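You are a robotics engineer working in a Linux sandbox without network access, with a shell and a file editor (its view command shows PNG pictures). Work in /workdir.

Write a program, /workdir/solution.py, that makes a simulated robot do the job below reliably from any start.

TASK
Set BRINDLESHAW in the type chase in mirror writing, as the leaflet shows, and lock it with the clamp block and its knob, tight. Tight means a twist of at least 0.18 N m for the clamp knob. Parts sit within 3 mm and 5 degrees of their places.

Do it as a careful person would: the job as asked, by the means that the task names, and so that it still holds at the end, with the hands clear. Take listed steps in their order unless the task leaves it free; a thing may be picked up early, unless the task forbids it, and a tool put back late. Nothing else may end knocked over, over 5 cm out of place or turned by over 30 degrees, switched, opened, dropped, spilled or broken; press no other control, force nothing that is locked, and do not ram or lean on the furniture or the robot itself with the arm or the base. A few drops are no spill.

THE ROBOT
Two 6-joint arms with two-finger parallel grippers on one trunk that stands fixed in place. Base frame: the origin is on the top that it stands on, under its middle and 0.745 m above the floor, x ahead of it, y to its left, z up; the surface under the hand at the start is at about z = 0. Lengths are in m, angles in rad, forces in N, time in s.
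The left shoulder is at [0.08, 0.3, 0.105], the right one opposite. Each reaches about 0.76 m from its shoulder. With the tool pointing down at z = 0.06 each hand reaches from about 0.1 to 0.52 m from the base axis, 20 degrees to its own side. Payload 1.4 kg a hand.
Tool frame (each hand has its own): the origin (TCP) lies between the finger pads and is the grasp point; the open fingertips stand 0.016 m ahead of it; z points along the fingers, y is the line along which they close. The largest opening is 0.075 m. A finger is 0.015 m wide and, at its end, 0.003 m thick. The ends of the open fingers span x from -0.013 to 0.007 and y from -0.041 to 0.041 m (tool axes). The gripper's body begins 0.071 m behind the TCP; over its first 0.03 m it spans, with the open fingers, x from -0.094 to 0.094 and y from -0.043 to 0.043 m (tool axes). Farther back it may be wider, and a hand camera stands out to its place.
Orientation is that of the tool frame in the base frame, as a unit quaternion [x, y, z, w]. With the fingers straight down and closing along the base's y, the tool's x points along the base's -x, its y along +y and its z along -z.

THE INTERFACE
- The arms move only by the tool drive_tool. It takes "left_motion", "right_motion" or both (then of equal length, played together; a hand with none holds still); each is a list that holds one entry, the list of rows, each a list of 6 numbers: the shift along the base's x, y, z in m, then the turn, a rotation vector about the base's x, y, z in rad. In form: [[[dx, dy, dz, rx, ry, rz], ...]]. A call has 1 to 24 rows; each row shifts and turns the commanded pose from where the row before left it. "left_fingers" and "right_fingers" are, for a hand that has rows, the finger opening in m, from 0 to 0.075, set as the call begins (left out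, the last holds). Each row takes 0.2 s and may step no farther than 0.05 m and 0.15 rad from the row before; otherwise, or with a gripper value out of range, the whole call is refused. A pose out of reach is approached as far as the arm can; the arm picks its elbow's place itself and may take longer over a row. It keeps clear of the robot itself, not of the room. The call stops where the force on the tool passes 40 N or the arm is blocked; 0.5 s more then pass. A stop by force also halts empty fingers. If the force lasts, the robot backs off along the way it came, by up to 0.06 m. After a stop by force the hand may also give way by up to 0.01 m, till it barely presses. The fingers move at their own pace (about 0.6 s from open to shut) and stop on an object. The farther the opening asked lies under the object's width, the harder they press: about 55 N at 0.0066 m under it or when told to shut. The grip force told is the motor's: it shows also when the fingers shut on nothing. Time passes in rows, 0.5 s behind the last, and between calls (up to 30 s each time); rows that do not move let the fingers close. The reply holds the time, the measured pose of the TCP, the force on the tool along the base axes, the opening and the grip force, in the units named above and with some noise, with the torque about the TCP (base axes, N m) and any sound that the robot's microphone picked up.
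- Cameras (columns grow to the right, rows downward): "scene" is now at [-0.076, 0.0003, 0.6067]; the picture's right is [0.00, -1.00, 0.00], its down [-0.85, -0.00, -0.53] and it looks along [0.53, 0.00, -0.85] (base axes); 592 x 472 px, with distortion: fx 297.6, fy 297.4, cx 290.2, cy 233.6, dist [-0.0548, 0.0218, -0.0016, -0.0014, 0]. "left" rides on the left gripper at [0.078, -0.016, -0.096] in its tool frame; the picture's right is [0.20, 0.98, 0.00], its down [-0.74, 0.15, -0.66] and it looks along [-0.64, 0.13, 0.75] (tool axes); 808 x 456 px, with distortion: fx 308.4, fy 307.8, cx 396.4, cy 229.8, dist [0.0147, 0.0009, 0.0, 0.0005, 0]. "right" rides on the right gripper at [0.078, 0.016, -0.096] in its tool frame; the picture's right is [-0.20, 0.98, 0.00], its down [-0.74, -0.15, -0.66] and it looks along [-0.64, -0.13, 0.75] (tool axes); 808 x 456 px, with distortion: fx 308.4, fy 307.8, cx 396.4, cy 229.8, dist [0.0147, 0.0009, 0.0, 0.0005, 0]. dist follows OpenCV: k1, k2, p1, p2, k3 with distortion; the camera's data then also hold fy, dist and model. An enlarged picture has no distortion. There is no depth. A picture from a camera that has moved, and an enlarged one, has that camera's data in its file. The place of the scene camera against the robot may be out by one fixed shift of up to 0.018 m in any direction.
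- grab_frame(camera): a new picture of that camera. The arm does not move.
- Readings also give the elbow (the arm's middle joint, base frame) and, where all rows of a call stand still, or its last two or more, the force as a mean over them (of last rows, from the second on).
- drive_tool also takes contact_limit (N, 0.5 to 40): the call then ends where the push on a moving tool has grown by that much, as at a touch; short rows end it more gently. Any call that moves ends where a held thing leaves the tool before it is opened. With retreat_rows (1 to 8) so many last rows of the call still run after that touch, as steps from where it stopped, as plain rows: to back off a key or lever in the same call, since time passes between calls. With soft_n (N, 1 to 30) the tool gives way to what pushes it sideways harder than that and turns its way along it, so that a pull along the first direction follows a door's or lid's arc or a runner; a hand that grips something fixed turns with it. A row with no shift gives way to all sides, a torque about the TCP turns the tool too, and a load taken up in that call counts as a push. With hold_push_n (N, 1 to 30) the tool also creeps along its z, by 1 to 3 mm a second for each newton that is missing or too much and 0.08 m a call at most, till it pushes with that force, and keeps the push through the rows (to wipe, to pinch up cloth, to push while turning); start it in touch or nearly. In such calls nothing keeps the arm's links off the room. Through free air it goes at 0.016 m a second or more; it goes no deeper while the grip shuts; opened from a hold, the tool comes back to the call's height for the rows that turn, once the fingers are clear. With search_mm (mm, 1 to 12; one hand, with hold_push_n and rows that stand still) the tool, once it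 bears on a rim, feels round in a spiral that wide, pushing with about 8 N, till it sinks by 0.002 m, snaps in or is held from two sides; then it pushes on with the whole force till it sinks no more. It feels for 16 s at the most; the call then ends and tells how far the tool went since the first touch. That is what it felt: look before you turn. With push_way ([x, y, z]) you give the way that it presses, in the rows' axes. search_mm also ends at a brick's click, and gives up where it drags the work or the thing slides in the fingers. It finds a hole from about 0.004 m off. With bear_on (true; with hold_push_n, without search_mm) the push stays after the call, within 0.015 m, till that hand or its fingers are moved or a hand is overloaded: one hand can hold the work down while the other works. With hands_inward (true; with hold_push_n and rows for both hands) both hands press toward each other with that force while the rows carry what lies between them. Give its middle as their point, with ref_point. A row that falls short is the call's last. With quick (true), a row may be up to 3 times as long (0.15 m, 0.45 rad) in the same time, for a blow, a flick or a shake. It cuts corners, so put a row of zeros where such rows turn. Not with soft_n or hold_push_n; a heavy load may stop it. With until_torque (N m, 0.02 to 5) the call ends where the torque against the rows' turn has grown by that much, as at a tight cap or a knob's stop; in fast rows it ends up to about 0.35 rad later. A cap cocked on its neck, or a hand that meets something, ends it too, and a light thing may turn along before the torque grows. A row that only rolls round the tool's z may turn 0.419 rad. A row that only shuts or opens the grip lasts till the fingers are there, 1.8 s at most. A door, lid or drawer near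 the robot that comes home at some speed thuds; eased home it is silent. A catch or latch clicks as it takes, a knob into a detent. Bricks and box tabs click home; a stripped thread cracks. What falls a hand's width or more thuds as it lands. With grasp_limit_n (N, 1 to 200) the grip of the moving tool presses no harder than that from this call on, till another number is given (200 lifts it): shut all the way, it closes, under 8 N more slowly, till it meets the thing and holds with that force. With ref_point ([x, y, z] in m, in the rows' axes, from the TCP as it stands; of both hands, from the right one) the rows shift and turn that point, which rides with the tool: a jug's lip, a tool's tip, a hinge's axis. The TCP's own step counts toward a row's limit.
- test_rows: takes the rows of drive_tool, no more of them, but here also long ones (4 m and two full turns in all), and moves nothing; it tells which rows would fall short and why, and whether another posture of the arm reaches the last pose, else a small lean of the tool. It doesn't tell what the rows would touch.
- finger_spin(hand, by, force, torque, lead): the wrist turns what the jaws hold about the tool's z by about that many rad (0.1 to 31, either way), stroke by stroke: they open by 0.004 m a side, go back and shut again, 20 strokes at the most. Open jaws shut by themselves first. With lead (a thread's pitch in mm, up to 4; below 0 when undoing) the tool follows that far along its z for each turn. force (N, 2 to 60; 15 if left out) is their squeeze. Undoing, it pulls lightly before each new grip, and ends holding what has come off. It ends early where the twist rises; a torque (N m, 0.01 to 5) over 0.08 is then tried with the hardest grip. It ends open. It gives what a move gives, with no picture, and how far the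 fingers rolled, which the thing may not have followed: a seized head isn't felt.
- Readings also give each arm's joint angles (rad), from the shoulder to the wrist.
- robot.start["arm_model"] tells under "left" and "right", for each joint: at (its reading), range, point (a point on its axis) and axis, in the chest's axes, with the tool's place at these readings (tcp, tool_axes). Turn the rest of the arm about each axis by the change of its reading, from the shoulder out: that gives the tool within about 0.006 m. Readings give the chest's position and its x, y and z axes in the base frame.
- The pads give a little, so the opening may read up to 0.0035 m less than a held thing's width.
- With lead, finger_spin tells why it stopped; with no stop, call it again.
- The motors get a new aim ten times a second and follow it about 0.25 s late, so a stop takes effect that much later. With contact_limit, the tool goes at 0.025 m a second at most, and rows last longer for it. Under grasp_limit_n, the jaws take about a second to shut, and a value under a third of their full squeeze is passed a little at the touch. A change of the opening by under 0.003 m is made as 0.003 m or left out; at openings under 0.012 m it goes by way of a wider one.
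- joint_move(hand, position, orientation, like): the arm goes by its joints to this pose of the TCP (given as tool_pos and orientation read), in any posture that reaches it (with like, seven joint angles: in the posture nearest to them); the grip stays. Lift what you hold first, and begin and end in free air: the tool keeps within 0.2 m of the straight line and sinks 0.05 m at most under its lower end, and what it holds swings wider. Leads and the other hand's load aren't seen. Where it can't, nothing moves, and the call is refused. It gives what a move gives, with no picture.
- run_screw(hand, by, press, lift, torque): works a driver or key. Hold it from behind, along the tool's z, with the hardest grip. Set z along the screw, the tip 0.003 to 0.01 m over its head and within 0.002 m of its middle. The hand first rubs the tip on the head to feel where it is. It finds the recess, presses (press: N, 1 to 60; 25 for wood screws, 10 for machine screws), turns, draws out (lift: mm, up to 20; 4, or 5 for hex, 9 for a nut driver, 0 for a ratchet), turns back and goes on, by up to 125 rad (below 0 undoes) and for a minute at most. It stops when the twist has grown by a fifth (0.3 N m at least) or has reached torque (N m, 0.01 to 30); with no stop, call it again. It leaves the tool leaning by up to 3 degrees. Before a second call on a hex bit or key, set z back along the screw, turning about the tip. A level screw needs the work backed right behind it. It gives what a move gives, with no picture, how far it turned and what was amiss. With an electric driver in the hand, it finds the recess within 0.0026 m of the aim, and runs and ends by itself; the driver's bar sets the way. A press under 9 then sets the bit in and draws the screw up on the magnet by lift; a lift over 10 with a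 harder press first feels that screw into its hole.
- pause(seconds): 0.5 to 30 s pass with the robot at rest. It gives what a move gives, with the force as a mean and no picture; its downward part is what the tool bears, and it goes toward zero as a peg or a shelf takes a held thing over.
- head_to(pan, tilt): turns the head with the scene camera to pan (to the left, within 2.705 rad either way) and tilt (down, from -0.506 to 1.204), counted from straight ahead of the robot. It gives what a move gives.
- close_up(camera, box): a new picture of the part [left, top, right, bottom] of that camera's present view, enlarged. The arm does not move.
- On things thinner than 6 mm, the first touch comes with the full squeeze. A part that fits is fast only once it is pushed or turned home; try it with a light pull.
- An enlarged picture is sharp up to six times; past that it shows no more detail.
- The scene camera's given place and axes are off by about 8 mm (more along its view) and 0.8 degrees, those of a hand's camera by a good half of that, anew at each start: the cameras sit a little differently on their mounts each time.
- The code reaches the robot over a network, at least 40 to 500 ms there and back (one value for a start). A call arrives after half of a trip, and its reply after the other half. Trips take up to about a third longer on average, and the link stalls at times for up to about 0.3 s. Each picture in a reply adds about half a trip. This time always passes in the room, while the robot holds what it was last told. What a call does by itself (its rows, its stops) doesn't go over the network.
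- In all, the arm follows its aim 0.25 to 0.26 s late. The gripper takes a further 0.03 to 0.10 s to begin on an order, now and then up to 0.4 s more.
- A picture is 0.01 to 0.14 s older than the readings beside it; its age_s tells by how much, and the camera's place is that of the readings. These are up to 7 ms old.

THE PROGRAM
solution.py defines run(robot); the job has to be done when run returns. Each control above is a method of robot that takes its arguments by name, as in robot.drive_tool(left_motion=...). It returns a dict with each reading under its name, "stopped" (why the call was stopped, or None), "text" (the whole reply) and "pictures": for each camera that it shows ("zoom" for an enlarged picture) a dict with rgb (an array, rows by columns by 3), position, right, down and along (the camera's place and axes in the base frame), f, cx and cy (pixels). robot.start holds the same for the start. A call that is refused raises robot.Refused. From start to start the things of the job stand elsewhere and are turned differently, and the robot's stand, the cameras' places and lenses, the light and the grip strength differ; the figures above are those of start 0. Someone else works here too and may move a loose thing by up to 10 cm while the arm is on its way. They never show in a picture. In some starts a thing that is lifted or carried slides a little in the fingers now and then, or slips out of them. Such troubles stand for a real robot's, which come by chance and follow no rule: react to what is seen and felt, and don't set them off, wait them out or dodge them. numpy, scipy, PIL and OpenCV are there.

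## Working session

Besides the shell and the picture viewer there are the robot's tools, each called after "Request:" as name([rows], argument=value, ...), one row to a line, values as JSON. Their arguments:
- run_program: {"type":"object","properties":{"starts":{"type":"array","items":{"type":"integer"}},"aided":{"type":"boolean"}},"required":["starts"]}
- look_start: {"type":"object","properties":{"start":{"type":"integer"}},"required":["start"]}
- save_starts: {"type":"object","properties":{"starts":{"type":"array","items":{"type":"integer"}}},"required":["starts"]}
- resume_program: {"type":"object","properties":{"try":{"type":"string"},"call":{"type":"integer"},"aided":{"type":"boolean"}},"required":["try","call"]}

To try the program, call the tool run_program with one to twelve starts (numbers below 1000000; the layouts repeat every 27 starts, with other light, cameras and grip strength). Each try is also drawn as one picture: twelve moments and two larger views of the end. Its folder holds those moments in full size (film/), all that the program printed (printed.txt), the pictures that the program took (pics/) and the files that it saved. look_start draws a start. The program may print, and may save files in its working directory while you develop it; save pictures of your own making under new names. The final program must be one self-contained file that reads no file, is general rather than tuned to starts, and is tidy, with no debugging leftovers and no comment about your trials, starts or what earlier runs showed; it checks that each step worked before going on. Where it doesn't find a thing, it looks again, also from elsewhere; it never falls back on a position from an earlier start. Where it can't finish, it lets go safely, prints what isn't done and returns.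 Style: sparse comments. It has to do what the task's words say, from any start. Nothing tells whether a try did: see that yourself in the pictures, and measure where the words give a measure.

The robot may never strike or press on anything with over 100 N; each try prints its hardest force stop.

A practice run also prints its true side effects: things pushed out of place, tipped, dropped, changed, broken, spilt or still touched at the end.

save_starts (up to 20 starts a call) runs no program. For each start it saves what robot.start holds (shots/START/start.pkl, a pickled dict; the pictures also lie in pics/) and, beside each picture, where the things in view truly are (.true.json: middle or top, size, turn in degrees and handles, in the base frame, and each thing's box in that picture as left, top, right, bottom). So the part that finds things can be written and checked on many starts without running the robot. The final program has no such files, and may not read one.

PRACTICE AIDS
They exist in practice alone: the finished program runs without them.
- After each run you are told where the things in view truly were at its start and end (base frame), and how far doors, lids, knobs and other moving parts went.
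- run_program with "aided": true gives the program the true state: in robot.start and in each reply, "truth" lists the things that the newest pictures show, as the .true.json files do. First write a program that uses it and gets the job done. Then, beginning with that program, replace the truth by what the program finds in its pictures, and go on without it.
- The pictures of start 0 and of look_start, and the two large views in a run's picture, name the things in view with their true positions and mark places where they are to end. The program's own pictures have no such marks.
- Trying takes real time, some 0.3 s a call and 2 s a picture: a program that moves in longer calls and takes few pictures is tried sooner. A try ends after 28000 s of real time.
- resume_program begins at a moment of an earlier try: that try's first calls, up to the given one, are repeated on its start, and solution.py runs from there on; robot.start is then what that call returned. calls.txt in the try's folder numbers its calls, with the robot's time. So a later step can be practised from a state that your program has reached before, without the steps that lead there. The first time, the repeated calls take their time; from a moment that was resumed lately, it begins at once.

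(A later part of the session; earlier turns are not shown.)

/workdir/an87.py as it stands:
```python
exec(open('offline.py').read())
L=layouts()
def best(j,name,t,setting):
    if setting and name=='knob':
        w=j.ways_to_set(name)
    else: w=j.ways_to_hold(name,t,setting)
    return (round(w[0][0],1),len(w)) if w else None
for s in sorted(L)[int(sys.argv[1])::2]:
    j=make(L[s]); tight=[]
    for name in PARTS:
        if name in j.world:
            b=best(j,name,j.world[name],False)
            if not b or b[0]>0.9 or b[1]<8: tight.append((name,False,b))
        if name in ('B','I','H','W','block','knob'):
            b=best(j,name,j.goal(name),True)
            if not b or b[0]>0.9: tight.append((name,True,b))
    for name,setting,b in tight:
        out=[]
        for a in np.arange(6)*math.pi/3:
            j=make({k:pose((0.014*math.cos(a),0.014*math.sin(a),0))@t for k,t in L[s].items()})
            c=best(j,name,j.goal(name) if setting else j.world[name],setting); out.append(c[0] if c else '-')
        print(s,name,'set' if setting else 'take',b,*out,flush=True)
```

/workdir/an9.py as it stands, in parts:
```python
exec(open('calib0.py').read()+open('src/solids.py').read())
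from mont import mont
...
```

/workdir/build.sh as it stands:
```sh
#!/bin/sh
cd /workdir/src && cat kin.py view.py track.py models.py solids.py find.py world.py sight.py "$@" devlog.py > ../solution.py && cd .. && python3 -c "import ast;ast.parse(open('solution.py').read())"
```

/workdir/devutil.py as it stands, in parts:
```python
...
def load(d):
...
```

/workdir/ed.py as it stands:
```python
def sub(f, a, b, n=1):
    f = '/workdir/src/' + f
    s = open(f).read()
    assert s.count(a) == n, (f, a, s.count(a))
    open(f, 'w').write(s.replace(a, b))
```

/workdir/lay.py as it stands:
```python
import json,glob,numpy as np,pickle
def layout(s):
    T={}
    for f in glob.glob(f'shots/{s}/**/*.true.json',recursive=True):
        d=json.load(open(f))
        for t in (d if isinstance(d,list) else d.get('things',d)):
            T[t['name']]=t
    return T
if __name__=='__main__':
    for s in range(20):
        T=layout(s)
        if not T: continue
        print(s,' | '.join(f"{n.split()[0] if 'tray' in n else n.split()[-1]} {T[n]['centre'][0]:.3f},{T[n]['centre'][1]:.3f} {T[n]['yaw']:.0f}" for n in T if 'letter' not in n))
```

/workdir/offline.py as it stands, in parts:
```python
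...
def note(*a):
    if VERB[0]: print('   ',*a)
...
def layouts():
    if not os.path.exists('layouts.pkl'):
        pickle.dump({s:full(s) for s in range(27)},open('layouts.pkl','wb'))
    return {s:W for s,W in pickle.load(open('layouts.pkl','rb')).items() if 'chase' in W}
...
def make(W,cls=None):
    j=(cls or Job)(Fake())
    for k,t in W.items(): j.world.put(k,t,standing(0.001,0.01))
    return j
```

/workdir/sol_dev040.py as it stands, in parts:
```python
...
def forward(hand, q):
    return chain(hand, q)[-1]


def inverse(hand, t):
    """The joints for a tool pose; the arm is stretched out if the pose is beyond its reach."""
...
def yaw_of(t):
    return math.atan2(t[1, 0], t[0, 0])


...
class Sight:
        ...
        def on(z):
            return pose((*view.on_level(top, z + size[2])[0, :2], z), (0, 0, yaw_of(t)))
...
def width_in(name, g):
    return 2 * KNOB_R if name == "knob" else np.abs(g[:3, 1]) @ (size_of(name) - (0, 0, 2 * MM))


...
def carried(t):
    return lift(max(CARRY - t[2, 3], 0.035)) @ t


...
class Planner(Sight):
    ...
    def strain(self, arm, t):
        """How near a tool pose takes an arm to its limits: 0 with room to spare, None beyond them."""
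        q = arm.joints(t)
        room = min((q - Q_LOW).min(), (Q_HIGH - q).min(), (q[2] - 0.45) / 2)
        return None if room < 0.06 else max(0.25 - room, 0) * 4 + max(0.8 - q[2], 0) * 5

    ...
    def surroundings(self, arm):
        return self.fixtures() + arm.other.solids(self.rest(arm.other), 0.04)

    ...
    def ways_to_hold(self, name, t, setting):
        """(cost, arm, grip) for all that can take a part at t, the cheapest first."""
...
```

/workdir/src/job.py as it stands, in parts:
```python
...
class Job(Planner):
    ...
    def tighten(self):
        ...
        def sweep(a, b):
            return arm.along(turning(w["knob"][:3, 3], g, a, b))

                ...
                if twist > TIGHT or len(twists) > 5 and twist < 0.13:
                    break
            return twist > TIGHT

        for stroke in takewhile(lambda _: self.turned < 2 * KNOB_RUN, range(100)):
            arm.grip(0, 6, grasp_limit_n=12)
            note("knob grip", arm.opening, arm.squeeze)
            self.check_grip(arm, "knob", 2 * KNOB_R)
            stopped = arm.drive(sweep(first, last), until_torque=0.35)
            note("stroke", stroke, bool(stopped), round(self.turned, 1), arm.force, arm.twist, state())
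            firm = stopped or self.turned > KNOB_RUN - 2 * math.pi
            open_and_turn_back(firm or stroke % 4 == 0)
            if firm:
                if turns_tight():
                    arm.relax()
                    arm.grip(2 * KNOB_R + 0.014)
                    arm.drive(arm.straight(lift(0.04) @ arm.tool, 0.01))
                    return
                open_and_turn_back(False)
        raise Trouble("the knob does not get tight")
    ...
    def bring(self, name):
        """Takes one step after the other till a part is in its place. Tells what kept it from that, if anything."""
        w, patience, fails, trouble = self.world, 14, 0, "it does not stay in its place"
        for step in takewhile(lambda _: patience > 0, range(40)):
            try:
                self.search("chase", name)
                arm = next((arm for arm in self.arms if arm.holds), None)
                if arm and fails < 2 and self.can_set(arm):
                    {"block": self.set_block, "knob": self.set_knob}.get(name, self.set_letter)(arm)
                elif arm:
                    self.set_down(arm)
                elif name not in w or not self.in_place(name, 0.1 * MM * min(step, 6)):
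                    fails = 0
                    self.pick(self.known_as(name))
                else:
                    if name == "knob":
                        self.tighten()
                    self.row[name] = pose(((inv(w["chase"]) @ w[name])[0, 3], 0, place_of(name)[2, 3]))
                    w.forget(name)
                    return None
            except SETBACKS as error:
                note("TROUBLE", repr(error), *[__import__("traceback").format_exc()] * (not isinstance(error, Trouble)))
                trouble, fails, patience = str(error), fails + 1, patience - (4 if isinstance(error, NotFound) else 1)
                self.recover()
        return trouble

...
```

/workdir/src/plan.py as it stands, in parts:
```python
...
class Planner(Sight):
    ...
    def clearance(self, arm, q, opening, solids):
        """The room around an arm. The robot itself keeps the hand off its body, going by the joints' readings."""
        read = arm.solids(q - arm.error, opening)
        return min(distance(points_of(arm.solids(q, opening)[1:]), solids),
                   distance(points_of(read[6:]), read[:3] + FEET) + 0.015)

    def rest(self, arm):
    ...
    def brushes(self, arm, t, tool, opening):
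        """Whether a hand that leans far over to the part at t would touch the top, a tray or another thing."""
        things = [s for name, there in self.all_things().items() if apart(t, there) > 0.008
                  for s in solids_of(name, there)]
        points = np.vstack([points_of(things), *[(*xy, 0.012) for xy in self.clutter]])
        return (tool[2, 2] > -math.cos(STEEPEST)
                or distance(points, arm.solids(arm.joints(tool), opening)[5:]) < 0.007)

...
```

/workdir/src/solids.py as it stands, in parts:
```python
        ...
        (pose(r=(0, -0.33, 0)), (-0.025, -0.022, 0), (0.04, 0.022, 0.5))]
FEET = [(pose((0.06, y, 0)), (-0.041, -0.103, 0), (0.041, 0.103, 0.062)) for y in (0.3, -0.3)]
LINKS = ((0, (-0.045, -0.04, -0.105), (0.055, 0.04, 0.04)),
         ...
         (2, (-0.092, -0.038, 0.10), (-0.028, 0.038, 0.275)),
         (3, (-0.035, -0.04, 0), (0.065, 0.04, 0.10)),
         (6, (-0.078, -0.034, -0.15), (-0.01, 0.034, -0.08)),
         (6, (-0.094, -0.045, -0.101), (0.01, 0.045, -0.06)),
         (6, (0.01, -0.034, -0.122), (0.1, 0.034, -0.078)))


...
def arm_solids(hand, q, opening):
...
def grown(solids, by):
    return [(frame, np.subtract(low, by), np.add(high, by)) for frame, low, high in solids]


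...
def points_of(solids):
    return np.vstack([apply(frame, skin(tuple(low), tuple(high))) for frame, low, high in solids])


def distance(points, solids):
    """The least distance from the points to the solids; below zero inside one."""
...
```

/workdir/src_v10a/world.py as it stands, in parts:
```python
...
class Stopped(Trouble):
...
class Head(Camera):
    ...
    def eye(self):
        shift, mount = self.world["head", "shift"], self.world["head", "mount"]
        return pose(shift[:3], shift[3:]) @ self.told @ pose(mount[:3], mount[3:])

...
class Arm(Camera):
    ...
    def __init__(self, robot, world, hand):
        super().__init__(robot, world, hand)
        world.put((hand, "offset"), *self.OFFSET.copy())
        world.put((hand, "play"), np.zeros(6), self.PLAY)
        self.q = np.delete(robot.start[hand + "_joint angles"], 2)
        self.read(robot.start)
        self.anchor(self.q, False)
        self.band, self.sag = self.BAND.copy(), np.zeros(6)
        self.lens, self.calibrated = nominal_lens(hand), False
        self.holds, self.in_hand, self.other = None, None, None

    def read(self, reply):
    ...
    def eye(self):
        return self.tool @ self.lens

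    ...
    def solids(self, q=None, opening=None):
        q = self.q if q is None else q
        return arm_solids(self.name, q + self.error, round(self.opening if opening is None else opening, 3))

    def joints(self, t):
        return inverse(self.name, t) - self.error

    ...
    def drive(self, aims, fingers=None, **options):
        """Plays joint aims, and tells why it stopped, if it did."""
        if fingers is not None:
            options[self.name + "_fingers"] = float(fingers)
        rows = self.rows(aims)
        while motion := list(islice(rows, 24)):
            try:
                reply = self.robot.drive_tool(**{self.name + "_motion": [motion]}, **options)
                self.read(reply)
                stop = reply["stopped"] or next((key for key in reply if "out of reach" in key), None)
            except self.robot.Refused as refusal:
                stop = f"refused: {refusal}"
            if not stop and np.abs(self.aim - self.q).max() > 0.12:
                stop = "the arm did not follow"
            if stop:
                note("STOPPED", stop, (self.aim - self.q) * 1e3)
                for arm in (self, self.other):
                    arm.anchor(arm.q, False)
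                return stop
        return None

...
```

```bash
cd /workdir && sed -n 925,975p runs/040_start161/notes.txt | cut -c1-230 | grep -v -E "settle|follow"; python3 - <<'EOF'
import pickle
with open('/workdir/runs/040_start185/log.pkl','rb') as f:
    while True:
        k,name,args,r=pickle.load(f)
        if k in (219,360): print(k,name,r.get('stopped'),[x for x in r if 'reach' in x or 'short' in x], r['text'][-300:], len(args.get('right_motion',[[]])[0]))
        if k>360: break
EOF
```

```text
698    truth knob [ -1.6 -15.3  -0.2  56.7] 
699 at grasp [-0.8  0.1 -1.2 -0.0 -0.4  0.0] [-0.0 -1.3  0.0 -1.7 -0.1  1.5]
700 gripped 0.0266 59.0
702 held knob 1 0.87 65 [-0.0 -0.2  0.0  0.1 -0.1 -0.3]
702 route right 1 51 0.025
707    truth chase [-4.5 -4.0  0.6 -3.4] 
708 held knob 1 0.95 65 [ 0.0 -0.0 -0.0 -0.1  0.1 -0.2]
712 held knob 1 0.96 65 [-0.1 -0.0  0.0  0.0  0.0 -0.1]
712    truth chase [-4.5 -4.1  0.6 -3.3] 
712 IN CHASE [ 0.4 -0.5  9.0] [ 0.2 -0.4  1.6]
713 knob down [ 0.1 -0.8 -0.0] [(-12.0, [0.117, -0.126, 0.02]), (163.0, [0.023, -0.105, 0.048])]
714 STOPPED right hand out of reach, approached as far as the arm can [-19.3  63.5 -44.2 -22.1  -1.1 277.7]
717 held knob 1 0.99 62 [-0.4 -0.1  0.1 -0.3 -0.7 -5.2]
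717    truth chase [-4.6 -4.0  0.6 -3.3] 
717 IN CHASE [ 0.5 -0.3  6.5] [-1.1 -0.6 -0.2]
720 SET knob [   0.1   -0.3    4.1    0.9    0.3 -154.0]
721 reset aim True [-2.2 -0.4  0.5 -0.6 -2.1 -2.1]
721 route right 0 7 0.02
723    truth knob [ 2.8  2.4  1.1 57.5] 
725    truth knob [ 2.7  2.8  1.3 57.6] 
726 at grasp [-0.5 -1.8 -0.4 -0.0 -0.1 -0.3] [ 0.8 -0.9 -2.2  0.4  2.7  1.2]
727 knob grip 0.0281 13.4
728 STOPPED right hand out of reach, approached as far as the arm can [-18.7  54.4 -50.4  -9.3   8.1 275.8]
728 stroke 0 True 0.7 [ 0.2 -1.1 -1.5] 0.04 [(-12.0, [0.117, -0.126, 0.02]), (110.0, [0.023, -0.105, 0.048])]
731    truth knob [ 1.3  3.5  1.8 71.5] 
731 knob [  19.3 -104.9   40.8] miss [ 1.8 -2.4 -2.1  0.7  0.5  1.0]
734 final 0.0 [ 0.4 -2.6 -0.8] 0.05 [  7.0   3.6   1.2 -12.1   1.1   0.8] [(-12.0, [0.117, -0.126, 0.02]), (107.0, [0.023, -0.105, 0.048])]
735 final -0.035 [ 1.7 -1.7 -4.9] 0.07 [  3.5   6.3  -0.3 -10.2  -1.0  -3.4] [(-12.0, [0.117, -0.126, 0.02]), (105.0, [0.023, -0.105, 0.048])]
736 final -0.07 [ 1.8 -1.8 -0.4] 0.1 [  4.0   5.0   0.8 -10.8  -0.2  -3.7] [(-12.0, [0.117, -0.126, 0.02]), (103.0, [0.023, -0.105, 0.048])]
737 final -0.105 [ 1.9 -0.2 -1.6] 0.02 [  1.7   5.4   0.6 -10.0  -1.8  -4.0] [(-12.0, [0.117, -0.126, 0.02]), (101.0, [0.023, -0.105, 0.048])]
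738 final -0.14 [ 1.8 -0.9 -0.1] 0.06 [  1.9   6.9   0.7 -10.4  -1.1  -1.2] [(-12.0, [0.117, -0.126, 0.02]), (99.0, [0.023, -0.105, 0.048])]
740 knob [  19.3 -104.9   40.8] miss [ 2.2 -2.6 -4.1  0.7  0.5  0.9]
742 knob grip 0.0274 15.4
743 STOPPED right hand out of reach, approached as far as the arm can [-15.9  57.7 -36.0 -30.4  -0.3 305.4]
743 stroke 1 True 1.3 [ 0.3 -1.7  0.0] 0.03 [(-12.0, [0.117, -0.126, 0.02]), (77.0, [0.023, -0.105, 0.048])]
746    truth knob [ -0.7   4.0   2.1 102.2] 
746 knob [  19.0 -104.7   41.1] miss [ 2.9 -2.5 -0.8  0.9  0.6  0.6]
749 final 0.0 [ 2.1 -1.9  0.2] 0.04 [ 4.1  0.8 -9.5  0.7 -5.4  4.1] [(-12.0, [0.117, -0.126, 0.02]), (73.0, [0.023, -0.105, 0.048])]
750 final -0.035 [ 2.5 -1.6 -2.3] 0.08 [ 3.2  0.5 -8.9  1.5 -5.2 -3.9] [(-12.0, [0.117, -0.126, 0.02]), (71.0, [0.023, -0.105, 0.048])]
219 drive_tool None ['right hand out of reach, approached as far as the arm can'] r as the arm can: row 19 (row 19: the arm would meet the robot's body; short by 0.003 m and 0.052 rad)
right joints allow a turn about the tool's z of: [1.396, 0.0]
chest position: [0.0001, -0.0002, 0.105]
chest axes: [[1.0, 0.0, 0.0], [0.0, 1.0, 0.0], [0.0, 0.0, 1.0]]
head pan, tilt: [0.798, 1.051] 20
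360 drive_tool None [] oint angles: [0.044, -0.682, 0.0, 2.423, 1.361, 1.405, -1.539]
right_elbow: [-0.0859, -0.306, 0.31]
right joints allow a turn about the tool's z of: [1.222, -0.175]
chest position: [0.0001, -0.0002, 0.105]
chest axes: [[1.0, 0.0, 0.0], [0.0, 1.0, 0.0], [0.0, 0.0, 1.0]]
head pan, tilt: [0.798, 1.051] 9
```

```bash
cd /workdir && sed -n 340,372p runs/040_start185/notes.txt | cut -c1-200; python3 - <<'EOF'
import pickle,numpy as np
np.set_printoptions(precision=3,suppress=True,linewidth=170)
with open('/workdir/runs/040_start185/log.pkl','rb') as f:
    while True:
        k,name,args,r=pickle.load(f)
        if 350<k<368 and 'right_tool_pos' in r:
            m=np.array(args.get('right_motion',[[[0]*6]])[0])
            print(k,name,len(m),m.sum(0),np.array(r['right_tool_pos']),np.delete(r['right_joint angles'],2),[l[50:150] for l in r['text'].split('\n') if 'reach' in l])
        if k>368: break
EOF
```

```text
349    truth chase [ 1.7  7.7  0.4 -1.1] 
349 follow I 0.88 0.84 50 [ 0.1  0.1  0.5 -0.1  0.1  0.1]
349    truth I [ 2.7  6.4  0.5 -0.7] 
349 misjudged 0.0
349 SET I [-0.5 -0.1 -0.4  0.5  0.2  0.3]
349 direct N right 1.65 [ 3.1 -0.0 -0.3]
349 route left 0 32 0.025
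351 route right 0 23 0.011
352 STOPPED right hand out of reach, approached as far as the arm can [  91.0  -66.2   68.5  -16.3  -27.6 -149.5]
352 TROUBLE Stopped('right hand out of reach, approached as far as the arm can')
354 direct N right 2.12 [3.1 0.0 0.0]
355 reset aim True [-1.3 -2.2  0.5  0.4  1.5 -1.2]
355 route right 0 6 0.008
357 verify right N 0.8 0.79 124 [-0.7 -0.2 -0.7 -0.6  0.4 -1.3]
357    truth N [ 2.8  0.4  0.0 -1.2] 
357 TROUBLE Trouble('N lies elsewhere')
359 route right 0 8 0.008
360 STOPPED the arm did not follow [-263.7   66.5  -32.3   90.8 -167.4 -289.9]
360 TROUBLE Stopped('the arm did not follow')
363 reset aim True [ 3.5  0.3  0.5 -1.3  3.0  3.5]
363 route right 0 5 0.006
365 verify right N 0.84 0.85 124 [ 0.1  0.1 -0.1 -1.0  0.1 -0.9]
365    truth N [ 2.7  0.9  0.1 -1.1] 
366 STOPPED right hand out of reach, approached as far as the arm can [ 22.4  31.2  81.2 -83.8  30.6  34.2]
366 TROUBLE Stopped('right hand out of reach, approached as far as the arm can')
369 relay N right 2.27 [0.0 3.1 0.0] 0.08 [ 220.0 -100.0]
370 reset aim True [-0.3  3.1 -1.0 -0.4  0.9 -0.3]
370 route right 2 46 0.005
373 verify right N 0.88 0.87 124 [ 1.2 -0.3 -0.7 -0.3 -0.8 -1.2]
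373    truth N [ 2.5 -0.1  0.0 -1.3] 
373 TROUBLE Trouble('N lies elsewhere')
375 relay N right 2.35 [3.1 0.0 0.0] 0.08 [ 220.0 -100.0]
375 route right 3 46 0.006
351 drive_tool 1 [0 0 0 0 0 0] [ 0.184 -0.456  0.156] [-0.881 -0.113  1.808  1.435  1.588 -0.009] []
352 drive_tool 24 [-0.014  0.144 -0.074  0.126 -0.167  2.479] [ 0.174 -0.326  0.094] [-0.045 -0.609  2.351  1.393  1.435 -1.415] ["arm can: row 22 (row 22: the arm would meet the robot's body; short by 0.007 m and 0.105 rad)"]
353 drive_tool 1 [0 0 0 0 0 0] [ 0.174 -0.326  0.094] [-0.045 -0.609  2.353  1.393  1.435 -1.415] []
354 drive_tool 4 [0. 0. 0. 0. 0. 0.] [ 0.173 -0.325  0.094] [-0.044 -0.618  2.356  1.393  1.435 -1.414] []
355 joint_move 1 [0 0 0 0 0 0] [ 0.173 -0.326  0.094] [-0.044 -0.618  2.356  1.393  1.436 -1.414] []
356 drive_tool 7 [-0.001  0.013 -0.011 -0.16  -0.023  0.223] [ 0.173 -0.311  0.084] [ 0.321 -0.646  2.426  1.346  1.593 -1.274] []
358 drive_tool 1 [0 0 0 0 0 0] [ 0.173 -0.311  0.084] [ 0.321 -0.646  2.428  1.346  1.593 -1.274] []
359 drive_tool 4 [0. 0. 0. 0. 0. 0.] [ 0.172 -0.311  0.083] [ 0.321 -0.649  2.431  1.344  1.593 -1.274] []
360 drive_tool 9 [-0.002  0.002  0.002  0.367  0.035 -0.008] [ 0.174 -0.311  0.083] [ 0.044 -0.682  2.423  1.361  1.405 -1.539] []
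361 drive_tool 1 [0 0 0 0 0 0] [ 0.174 -0.311  0.083] [ 0.044 -0.682  2.423  1.361  1.405 -1.538] []
362 drive_tool 4 [0. 0. 0. 0. 0. 0.] [ 0.174 -0.311  0.083] [ 0.045 -0.686  2.423  1.36   1.405 -1.536] []
363 joint_move 1 [0 0 0 0 0 0] [ 0.174 -0.311  0.083] [ 0.045 -0.684  2.423  1.36   1.407 -1.538] []
364 drive_tool 6 [-0.004  0.002 -0.003 -0.192  0.033  0.004] [ 0.171 -0.308  0.082] [ 0.332 -0.635  2.428  1.347  1.583 -1.264] []
366 drive_tool 7 [-0.001  0.    -0.033  0.001  0.008  0.004] [ 0.172 -0.305  0.069] [ 0.321 -0.648  2.482  1.29   1.56  -1.283] ["arm can: row 1 (row 1: the arm would meet the robot's body; short by 0.003 m and 0.017 rad)"]
367 drive_tool 1 [0 0 0 0 0 0] [ 0.172 -0.305  0.069] [ 0.323 -0.648  2.482  1.29   1.56  -1.283] []
```

```bash
cd /workdir && grep -n "solids(.*)\[\|solids()\[\|read\[" src/{sight,plan,job,world,find}.py; python3 - <<'EOF'
from ed import sub
sub('solids.py','''         (3, (-0.035, -0.04, 0), (0.065, 0.04, 0.10)),
''','''         (3, (-0.035, -0.04, 0), (0.065, 0.04, 0.10)),
         (3, (-0.092, -0.028, 0.045), (-0.035, 0.028, 0.10)),
''')
sub('solids.py','''         (6, (0.01, -0.034, -0.122), (0.1, 0.034, -0.078)))
''','''         (6, (0.01, -0.034, -0.114), (0.097, 0.034, -0.078)))
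FOREARM, HAND = 3, 7
''')
open('src/solids.py','a').write('''

def room_to_body(hand, q, opening):
    """How much nearer to its own body the robot would let an arm come, going by the readings q of its joints."""
    own, side = arm_solids(hand, q, opening), opening / 2 + 0.028
    own[-3] = own[-3][0], (-0.092, -side, -0.079), (0.007, side, -0.047)
    cores = [(own[0][0], (-0.03, -0.016, -0.105), (0.049, 0.016, 0.02)),
             (own[1][0], (-0.023, -0.003, 0), (0.023, 0.003, 0.17)),
             (np.eye(4), (-0.028, -0.032, 0), (0.028, 0.032, 0.044)), *grown(FEET, -0.011)]
    return min(distance(points_of(own[HAND:]), cores), distance(MAST_CORE, own[FOREARM:])) - 0.01
''')
sub('solids.py','''FEET = [''','''MAST_CORE = np.vstack([np.linspace((0.045, y, 0.02), (-0.139, y, 0.431), 20) for y in (-0.006, 0.006)])
FEET = [''')
sub('plan.py','''        """The room around an arm. The robot itself keeps the hand off its body, going by the joints' readings."""
        read = arm.solids(q - arm.error, opening)
        return min(distance(points_of(arm.solids(q, opening)[1:]), solids),
                   distance(points_of(read[6:]), read[:3] + FEET) + 0.015)
''','''        return min(distance(points_of(arm.solids(q, opening)[1:]), solids), arm.leeway(q, opening) + 0.007)
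''')
sub('plan.py','opening)[5:]) < 0.007','opening)[HAND - 2:]) < 0.007')
sub('world.py','''    def joints(self, t):
''','''    def leeway(self, q, opening):
        """The room to the robot's body, less around the postures at which the robot would not go on."""
        return (room_to_body(self.name, q, round(opening, 3))
                - sum(loss * math.exp(-4 * np.sum((q - at) ** 2)) for at, loss in self.limits))

    def joints(self, t):
''')
sub('world.py','''        self.holds, self.in_hand, self.other = None, None, None
''','''        self.holds, self.in_hand, self.other, self.limits = None, None, None, []
''')
sub('world.py','''                stop = reply["stopped"] or next((key for key in reply if "out of reach" in key), None)
''','''                stop = reply["stopped"]
                if any("out of reach" in key for key in reply):
                    stop = "out of reach"
                    self.limits.append((self.q, np.clip(self.leeway(self.q, self.opening), 0, 0.03) + 0.002))
                    note("LIMIT", self.q * 1e3, room_to_body(self.name, self.q, self.opening), self.limits[-1][1])
''')
EOF
cat > an101.py <<'EOF'
from offline import *
S=[(op,inverse('right',t)) for op,t,way in pickle.load(open('runs/041_start0/bound.pkl','rb'))]+[(op,q) for op,t,q in pickle.load(open('bound.pkl','rb'))]
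t0=time.time(); d=np.array([room_to_body('right',q,op) for op,q in S])*1e3
print(np.percentile(d,[0,1,5,25,50,75,95,99,100]).round(1),(time.time()-t0)/len(S))
for n in np.argsort(-d)[:6]: print(d[n].round(1),S[n], forward('right',S[n][1])[:3,3])
for q in ([0.321,-0.648,2.482,1.29,1.56,-1.283],[-0.045,-0.609,2.351,1.393,1.435,-1.415]): print(room_to_body('right',np.array(q),0.04))
EOF
python3 an101.py
```

```text
src/sight.py:65:        solids = MAST + [s for arm in self.arms for s in arm.solids()[:5 if arm is camera else None]]
src/sight.py:328:                spread[[1, 3, 5]] = spread[0], spread[4], 0.1
src/sight.py:330:                spread = spread[[1, 0, 2, 4, 3, 5]]
src/plan.py:125:        return min(distance(points_of(arm.solids(q, opening)[1:]), solids),
src/plan.py:126:                   distance(points_of(read[6:]), read[:3] + FEET) + 0.015)
src/plan.py:145:                or distance(points, arm.solids(arm.joints(tool), opening)[5:]) < 0.007)
src/plan.py:170:        roots = points_of(arm.solids(arm.joints(tool), width + 0.016)[-3:-1])
[-25.6 -21.9 -11.6  -4.7  -1.8   0.8   5.    8.7  18.6] 0.00038172286059099417
18.6 (0.033, array([ 2.239, -0.284,  2.302,  0.844,  1.909, -1.549])) [-0.02  -0.043  0.099]
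12.4 (0.053, array([ 0.775, -0.425,  2.367,  1.2  ,  1.571, -0.426])) [ 0.159 -0.228  0.072]
11.9 (0.075, array([ 0.229, -0.477,  2.396,  1.222,  1.571, -0.484])) [ 0.172 -0.295  0.072]
11.4 (0.025, array([-0.443, -0.723,  2.592,  0.841,  1.676, -0.567])) [ 0.189 -0.407  0.058]
11.3 (0.075, array([ 1.611, -0.333,  2.392,  1.066,  1.963, -0.249])) [ 0.128 -0.158  0.069]
10.8 (0.053, array([ 0.725, -0.476,  2.373,  1.244,  1.571, -0.457])) [ 0.156 -0.241  0.078]
0.0060685905403223776
0.015759329631280107
```

```bash
cd /workdir && python3 - <<'EOF'
from ed import sub
sub('world.py','''                - sum(loss * math.exp(-4 * np.sum((q - at) ** 2)) for at, loss in self.limits))
''','''                - sum(0.005 * math.exp(-4 * np.sum((q - at) ** 2)) for at in self.limits))
''')
sub('world.py','''                    stop = "out of reach"
                    self.limits.append((self.q, np.clip(self.leeway(self.q, self.opening), 0, 0.03) + 0.002))
                    note("LIMIT", self.q * 1e3, room_to_body(self.name, self.q, self.opening), self.limits[-1][1])
''','''                    stop = "out of reach"
                    self.limits.append(self.q)
                    note("LIMIT", self.q * 1e3, room_to_body(self.name, self.q, self.opening))
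''')
sub('job.py','''            stopped = arm.drive(sweep(first, last), until_torque=0.35)
''','''            stopped = arm.drive(sweep(first, last), until_torque=0.35)
            if stopped and "torque" not in stopped:
                raise Stopped(stopped)
''')
sub('job.py','self.world, 14, 0,','self.world, 24, 0,')
sub('job.py','range(40)):\n            try','range(60)):\n            try')
sub('job.py','patience - (4 if','patience - (7 if')
EOF
sed -n 55,80p src/sight.py; grep -h -B1 " stroke .* True" runs/0[34]*_start*/notes.txt | grep STOPPED | cut -d' ' -f3-16 | sed 's/[0-9.-]\+/N/g' | sort | uniq -c
(python3 an87.py 0 > o0.txt & python3 an87.py 1 > o1.txt; wait); cat o0.txt o1.txt
```

```text
        return next((name for name in self.world.things() if part_of(name) == part), None)

    def parts_in_row(self):
        return {name: self.world["chase"] @ t for name, t in self.row.items()} if "chase" in self.world else {}

    def all_things(self):
        return {**self.world.things(), **self.parts_in_row()}

    def look(self, camera, at=None, size=0.0, card=True):
        view = camera.view(at, size)
        solids = MAST + [s for arm in self.arms for s in arm.solids()[:5 if arm is camera else None]]
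        view.hide(grown(solids, 0.012) + (card_solids(self.world["card"]) if card and "card" in self.world else []))
        return view

    def hide_held(self, view):
        for arm in self.arms:
            if arm.holds:
                view.hide(grown(solids_of(arm.holds, arm.tool @ arm.in_hand), 1.5 * MM))

    def covers(self, name):
        """The solids that may cover a thing."""
        w, solids = self.world, []
        if "chase" in w and name != "card":
            solids += [s for part, t in self.parts_in_row().items() for s in solids_of(part, t)]
            if name == "chase":
                solids += [s for part, t in w.things().items() if part != name and raised(t)
      1 right hand out of reach, approached as far as the arm can [ N
     73 right hand out of reach, approached as far as the arm can [N 
     16 right hand out of reach, approached as far as the arm can [N N
      1 stopped in row N (left hand): the held thing left the tool; the commanded
      2 stopped in row N (left hand): the torque grew by the amount asked; the
      1 stopped in row N (right hand): the held thing left the tool; the commanded
      1 stopped in row N (right hand): the torque grew by the amount asked; the
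0 block set (np.float64(1.7), 5) 1.4 1.8 2.2 1.7 0.8 0.6
2 block take (np.float64(3.0), 5) 2.6 2.6 3.7 - 3.7 2.7
19 block take (np.float64(1.2), 74) 0.7 0.8 1.4 2.1 1.7 1.2
23 N take (np.float64(1.3), 16) 0.7 0.8 2.0 2.4 2.2 0.9
5 B set (np.float64(1.4), 4) 0.8 1.0 1.5 2.8 2.2 1.2
16 block take (np.float64(1.1), 77) 1.1 1.1 1.1 1.1 1.1 1.1
18 knob take (np.float64(1.3), 28) 0.7 0.9 1.3 0.9 1.0 0.5
22 B set (np.float64(1.0), 6) 0.6 0.8 1.6 2.1 1.7 0.8
26 knob set (np.float64(1.3), 72) 1.2 2.0 2.2 1.5 1.2 1.0
```

```bash
cd /workdir && cat > an102.py <<'EOF'
exec(open('offline.py').read())
L=layouts(); s=int(sys.argv[1]); name=sys.argv[2]
j=make(L[s]); t=j.world[name]; print(t[:3,3],yaw_of(t),{k:(v[:2,3],round(yaw_of(v),2)) for k,v in L[s].items() if k in('card','chase')})
for cost,arm,g in j.ways_to_hold(name,t,False)[:8]:
    op=width_in(name,g)+0.016; out=[]
    for tool in (t@g,carried(t)@g):
        q=arm.joints(tool); so=arm.solids(q,op)
        per=[distance(points_of([x]),j.surroundings(arm)) for x in so[1:]]
        out.append((round(j.strain(arm,tool),2),round(min(per)*1e3),int(np.argmin(per))+1,round(arm.leeway(q,op)*1e3)))
    print(round(cost,2),arm.name,q.round(2),out)
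EOF
python3 an102.py 2 block; python3 an102.py 23 N; grep -h -E "(direct|relay) block" runs/0[34]*_start{2,29,110,137,164,191}/notes.txt 2>/dev/null | cut -c1-150 | head -20
```

```text
[ 0.139 -0.247  0.   ] 1.0471975511965976 {'chase': (array([ 0.326, -0.223]), 1.06), 'card': (array([ 0.569, -0.267]), -1.71)}
3.03 left [ 1.32  0.72  1.08  0.79  1.1  -0.67] [(0, 28, 8, 11), (0, 29, 8, 30)]
3.21 left [ 1.33  0.79  0.93  0.93  1.16 -0.68] [(0, 20, 8, 9), (np.float64(0.05), 20, 8, 30)]
3.81 right [ 0.43 -0.27  2.29  1.29  1.26 -0.65] [(0, 152, 10, 2), (np.float64(0.02), 171, 10, 17)]
4.01 right [ 0.5  -0.11  2.25  1.38  1.4  -0.54] [(0, 150, 10, 2), (np.float64(0.38), 163, 10, 15)]
5.73 left [ 1.27  0.98  0.59  1.2   0.94 -0.8 ] [(np.float64(0.14), 38, 8, 12), (np.float64(1.77), 38, 8, 30)]
[ 0.168 -0.307  0.004] -1.5707963267948966 {'chase': (array([0.156, 0.017]), -1.71), 'card': (array([0.564, 0.024]), -1.61)}
1.29 right [ 0.31 -0.66  2.43  1.32  1.55 -1.27] [(0, 187, 8, 11), (np.float64(0.12), 205, 8, 11)]
1.5 right [-0.41 -0.63  2.42  1.3   1.55  1.15] [(0, 157, 2, 9), (np.float64(0.07), 154, 2, 10)]
1.58 right [-0.72 -0.43  2.41  1.32  1.33  0.82] [(0, 180, 2, 11), (np.float64(0.12), 161, 2, 12)]
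2.0 right [ 0.66 -0.48  2.43  1.32  1.79 -0.9 ] [(0, 167, 8, 8), (np.float64(0.14), 181, 8, 12)]
2.03 right [-0.26 -0.25  2.27  1.42  1.65  1.32] [(0, 209, 9, 31), (np.float64(0.52), 214, 1, 30)]
2.04 right [-0.31 -0.42  2.33  1.36  1.62  1.26] [(0, 196, 2, 21), (np.float64(0.3), 188, 2, 21)]
2.07 right [ 0.24 -0.43  2.34  1.37  1.51 -1.34] [(0, 196, 8, 21), (np.float64(0.34), 215, 8, 21)]
2.08 right [ 0.2  -0.26  2.28  1.42  1.49 -1.39] [(0, 203, 6, 30), (np.float64(0.56), 217, 1, 29)]
687 relay block left 2.58 [ 3.0 -0.0 -0.9] 0.4 [ 220.0 -220.0]
703 relay block left 4.38 [ 3.0 -0.0 -0.9] 0.4 [ 220.0 -220.0]
714 relay block left 5.3 [ 2.8  0.1 -0.8] 0.4 [ 220.0 -220.0]
721 relay block left 6.18 [ 3.0 -0.0 -0.9] 0.4 [ 220.0 -220.0]
730 relay block left 7.09 [ 2.8  0.1 -0.8] 0.4 [ 220.0 -220.0]
737 relay block left 7.98 [ 3.0 -0.0 -0.9] 0.4 [ 220.0 -220.0]
752 relay block left 8.28 [ 3.0 -0.0 -0.9] 0.4 [ 220.0 -220.0]
763 relay block left 8.88 [ 2.8  0.1 -0.8] 0.4 [ 220.0 -220.0]
770 relay block left 10.08 [ 3.0 -0.0 -0.9] 0.4 [ 220.0 -220.0]
791 direct block right 0.31 [3.1 0.0 0.3]
577 relay block left 2.51 [ 3.0 -0.0 -0.9] 0.4 [ 220.0 -220.0]
598 direct block right 0.31 [3.1 0.0 0.3]
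589 relay block left 2.5 [ 3.0 -0.0 -0.9] 0.4 [ 220.0 -220.0]
598 direct block right 1.91 [-0.0 -2.9 -0.0]
630 relay block left 2.62 [ 3.0 -0.0 -0.9] 0.4 [ 220.0 -220.0]
653 direct block right 0.3 [3.1 0.0 0.3]
```

```bash
cd /workdir && python3 - <<'EOF'
from ed import sub
sub('plan.py','arm.leeway(q, opening) + 0.007','arm.leeway(q, opening) + 0.012')
EOF
(python3 an87.py 0 > o0.txt & python3 an87.py 1 > o1.txt; wait); cat o0.txt o1.txt
```

```text
0 block set (np.float64(1.7), 6) 1.1 1.3 2.1 1.7 0.8 0.6
2 block take (np.float64(2.7), 10) 2.4 2.3 3.0 4.0 3.4 2.3
19 block take (np.float64(1.2), 75) 0.7 0.8 1.4 2.1 1.7 1.2
23 N take (np.float64(1.0), 18) 0.6 0.7 1.4 2.1 1.5 0.7
5 B set (np.float64(1.4), 5) 0.8 1.0 1.5 2.8 1.9 1.2
16 block take (np.float64(1.1), 77) 1.1 1.1 1.1 1.1 1.1 1.1
18 knob take (np.float64(1.3), 30) 0.7 0.6 1.3 0.7 0.9 0.5
22 B set (np.float64(1.0), 8) 0.6 0.8 1.4 2.1 1.4 0.8
26 knob set (np.float64(1.3), 72) 1.2 2.0 2.2 1.5 1.2 1.0
```

```bash
cd /workdir && (python3 an72.py 0 1 2 3 4 5 6 7 8 9 11 12 13 > o0.txt & python3 an72.py 14 15 16 17 18 19 20 21 22 23 24 25 26 > o1.txt; wait); cat o0.txt o1.txt; ./build.sh plan.py job.py
```

```text
0 B R I N D L E S H A W b k 4
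1 B R I N D L E S H A W b k 2
2 B R+ I+ N D L E+ S+ H+ A+ W+ b+ k 11
3 B R I N D L E S H A W b k 2
4 B R I N D L E S H A W b k 2
5 B R I N D L E S H A W b k 2
6 B R I N D L E S H A W b k 2
7 B R I+ N D L E S H A W b k 2
8 B R I N D L E S H A W b+ k 3
9 B R I N D L E S+ H A W b k 2
11 B R+ I+ N D L E+ S H+ A+ W b k 13
12 B R+ I+ N D L E+ S H A W b k 3
13 B R I N D L E S H A W b k 2
14 B R I N D L E S H A W b k 1
15 B R I+ N D L E+ S H A+ W b+ k 5
16 B R I N D+ L+ E+ S+ H A W b k 5
17 B R I N D L E S+ H A W b k 2
18 B R I N D L E S H A W b k 1
19 B R I N D L E+ S H A W b+ k 4
20 B R+ I N D L E S H A W b k 2
21 B R+ I N D L E S H A W b k 2
22 B R I N D L E S H A W b k 2
23 B R I N D L E S H A W b k 1
24 B R I N D L E S H A W b k 1
25 B R+ I+ N D L E S H+ A+ W+ b k 5
26 B R I N D L E S H A W b k 2
```

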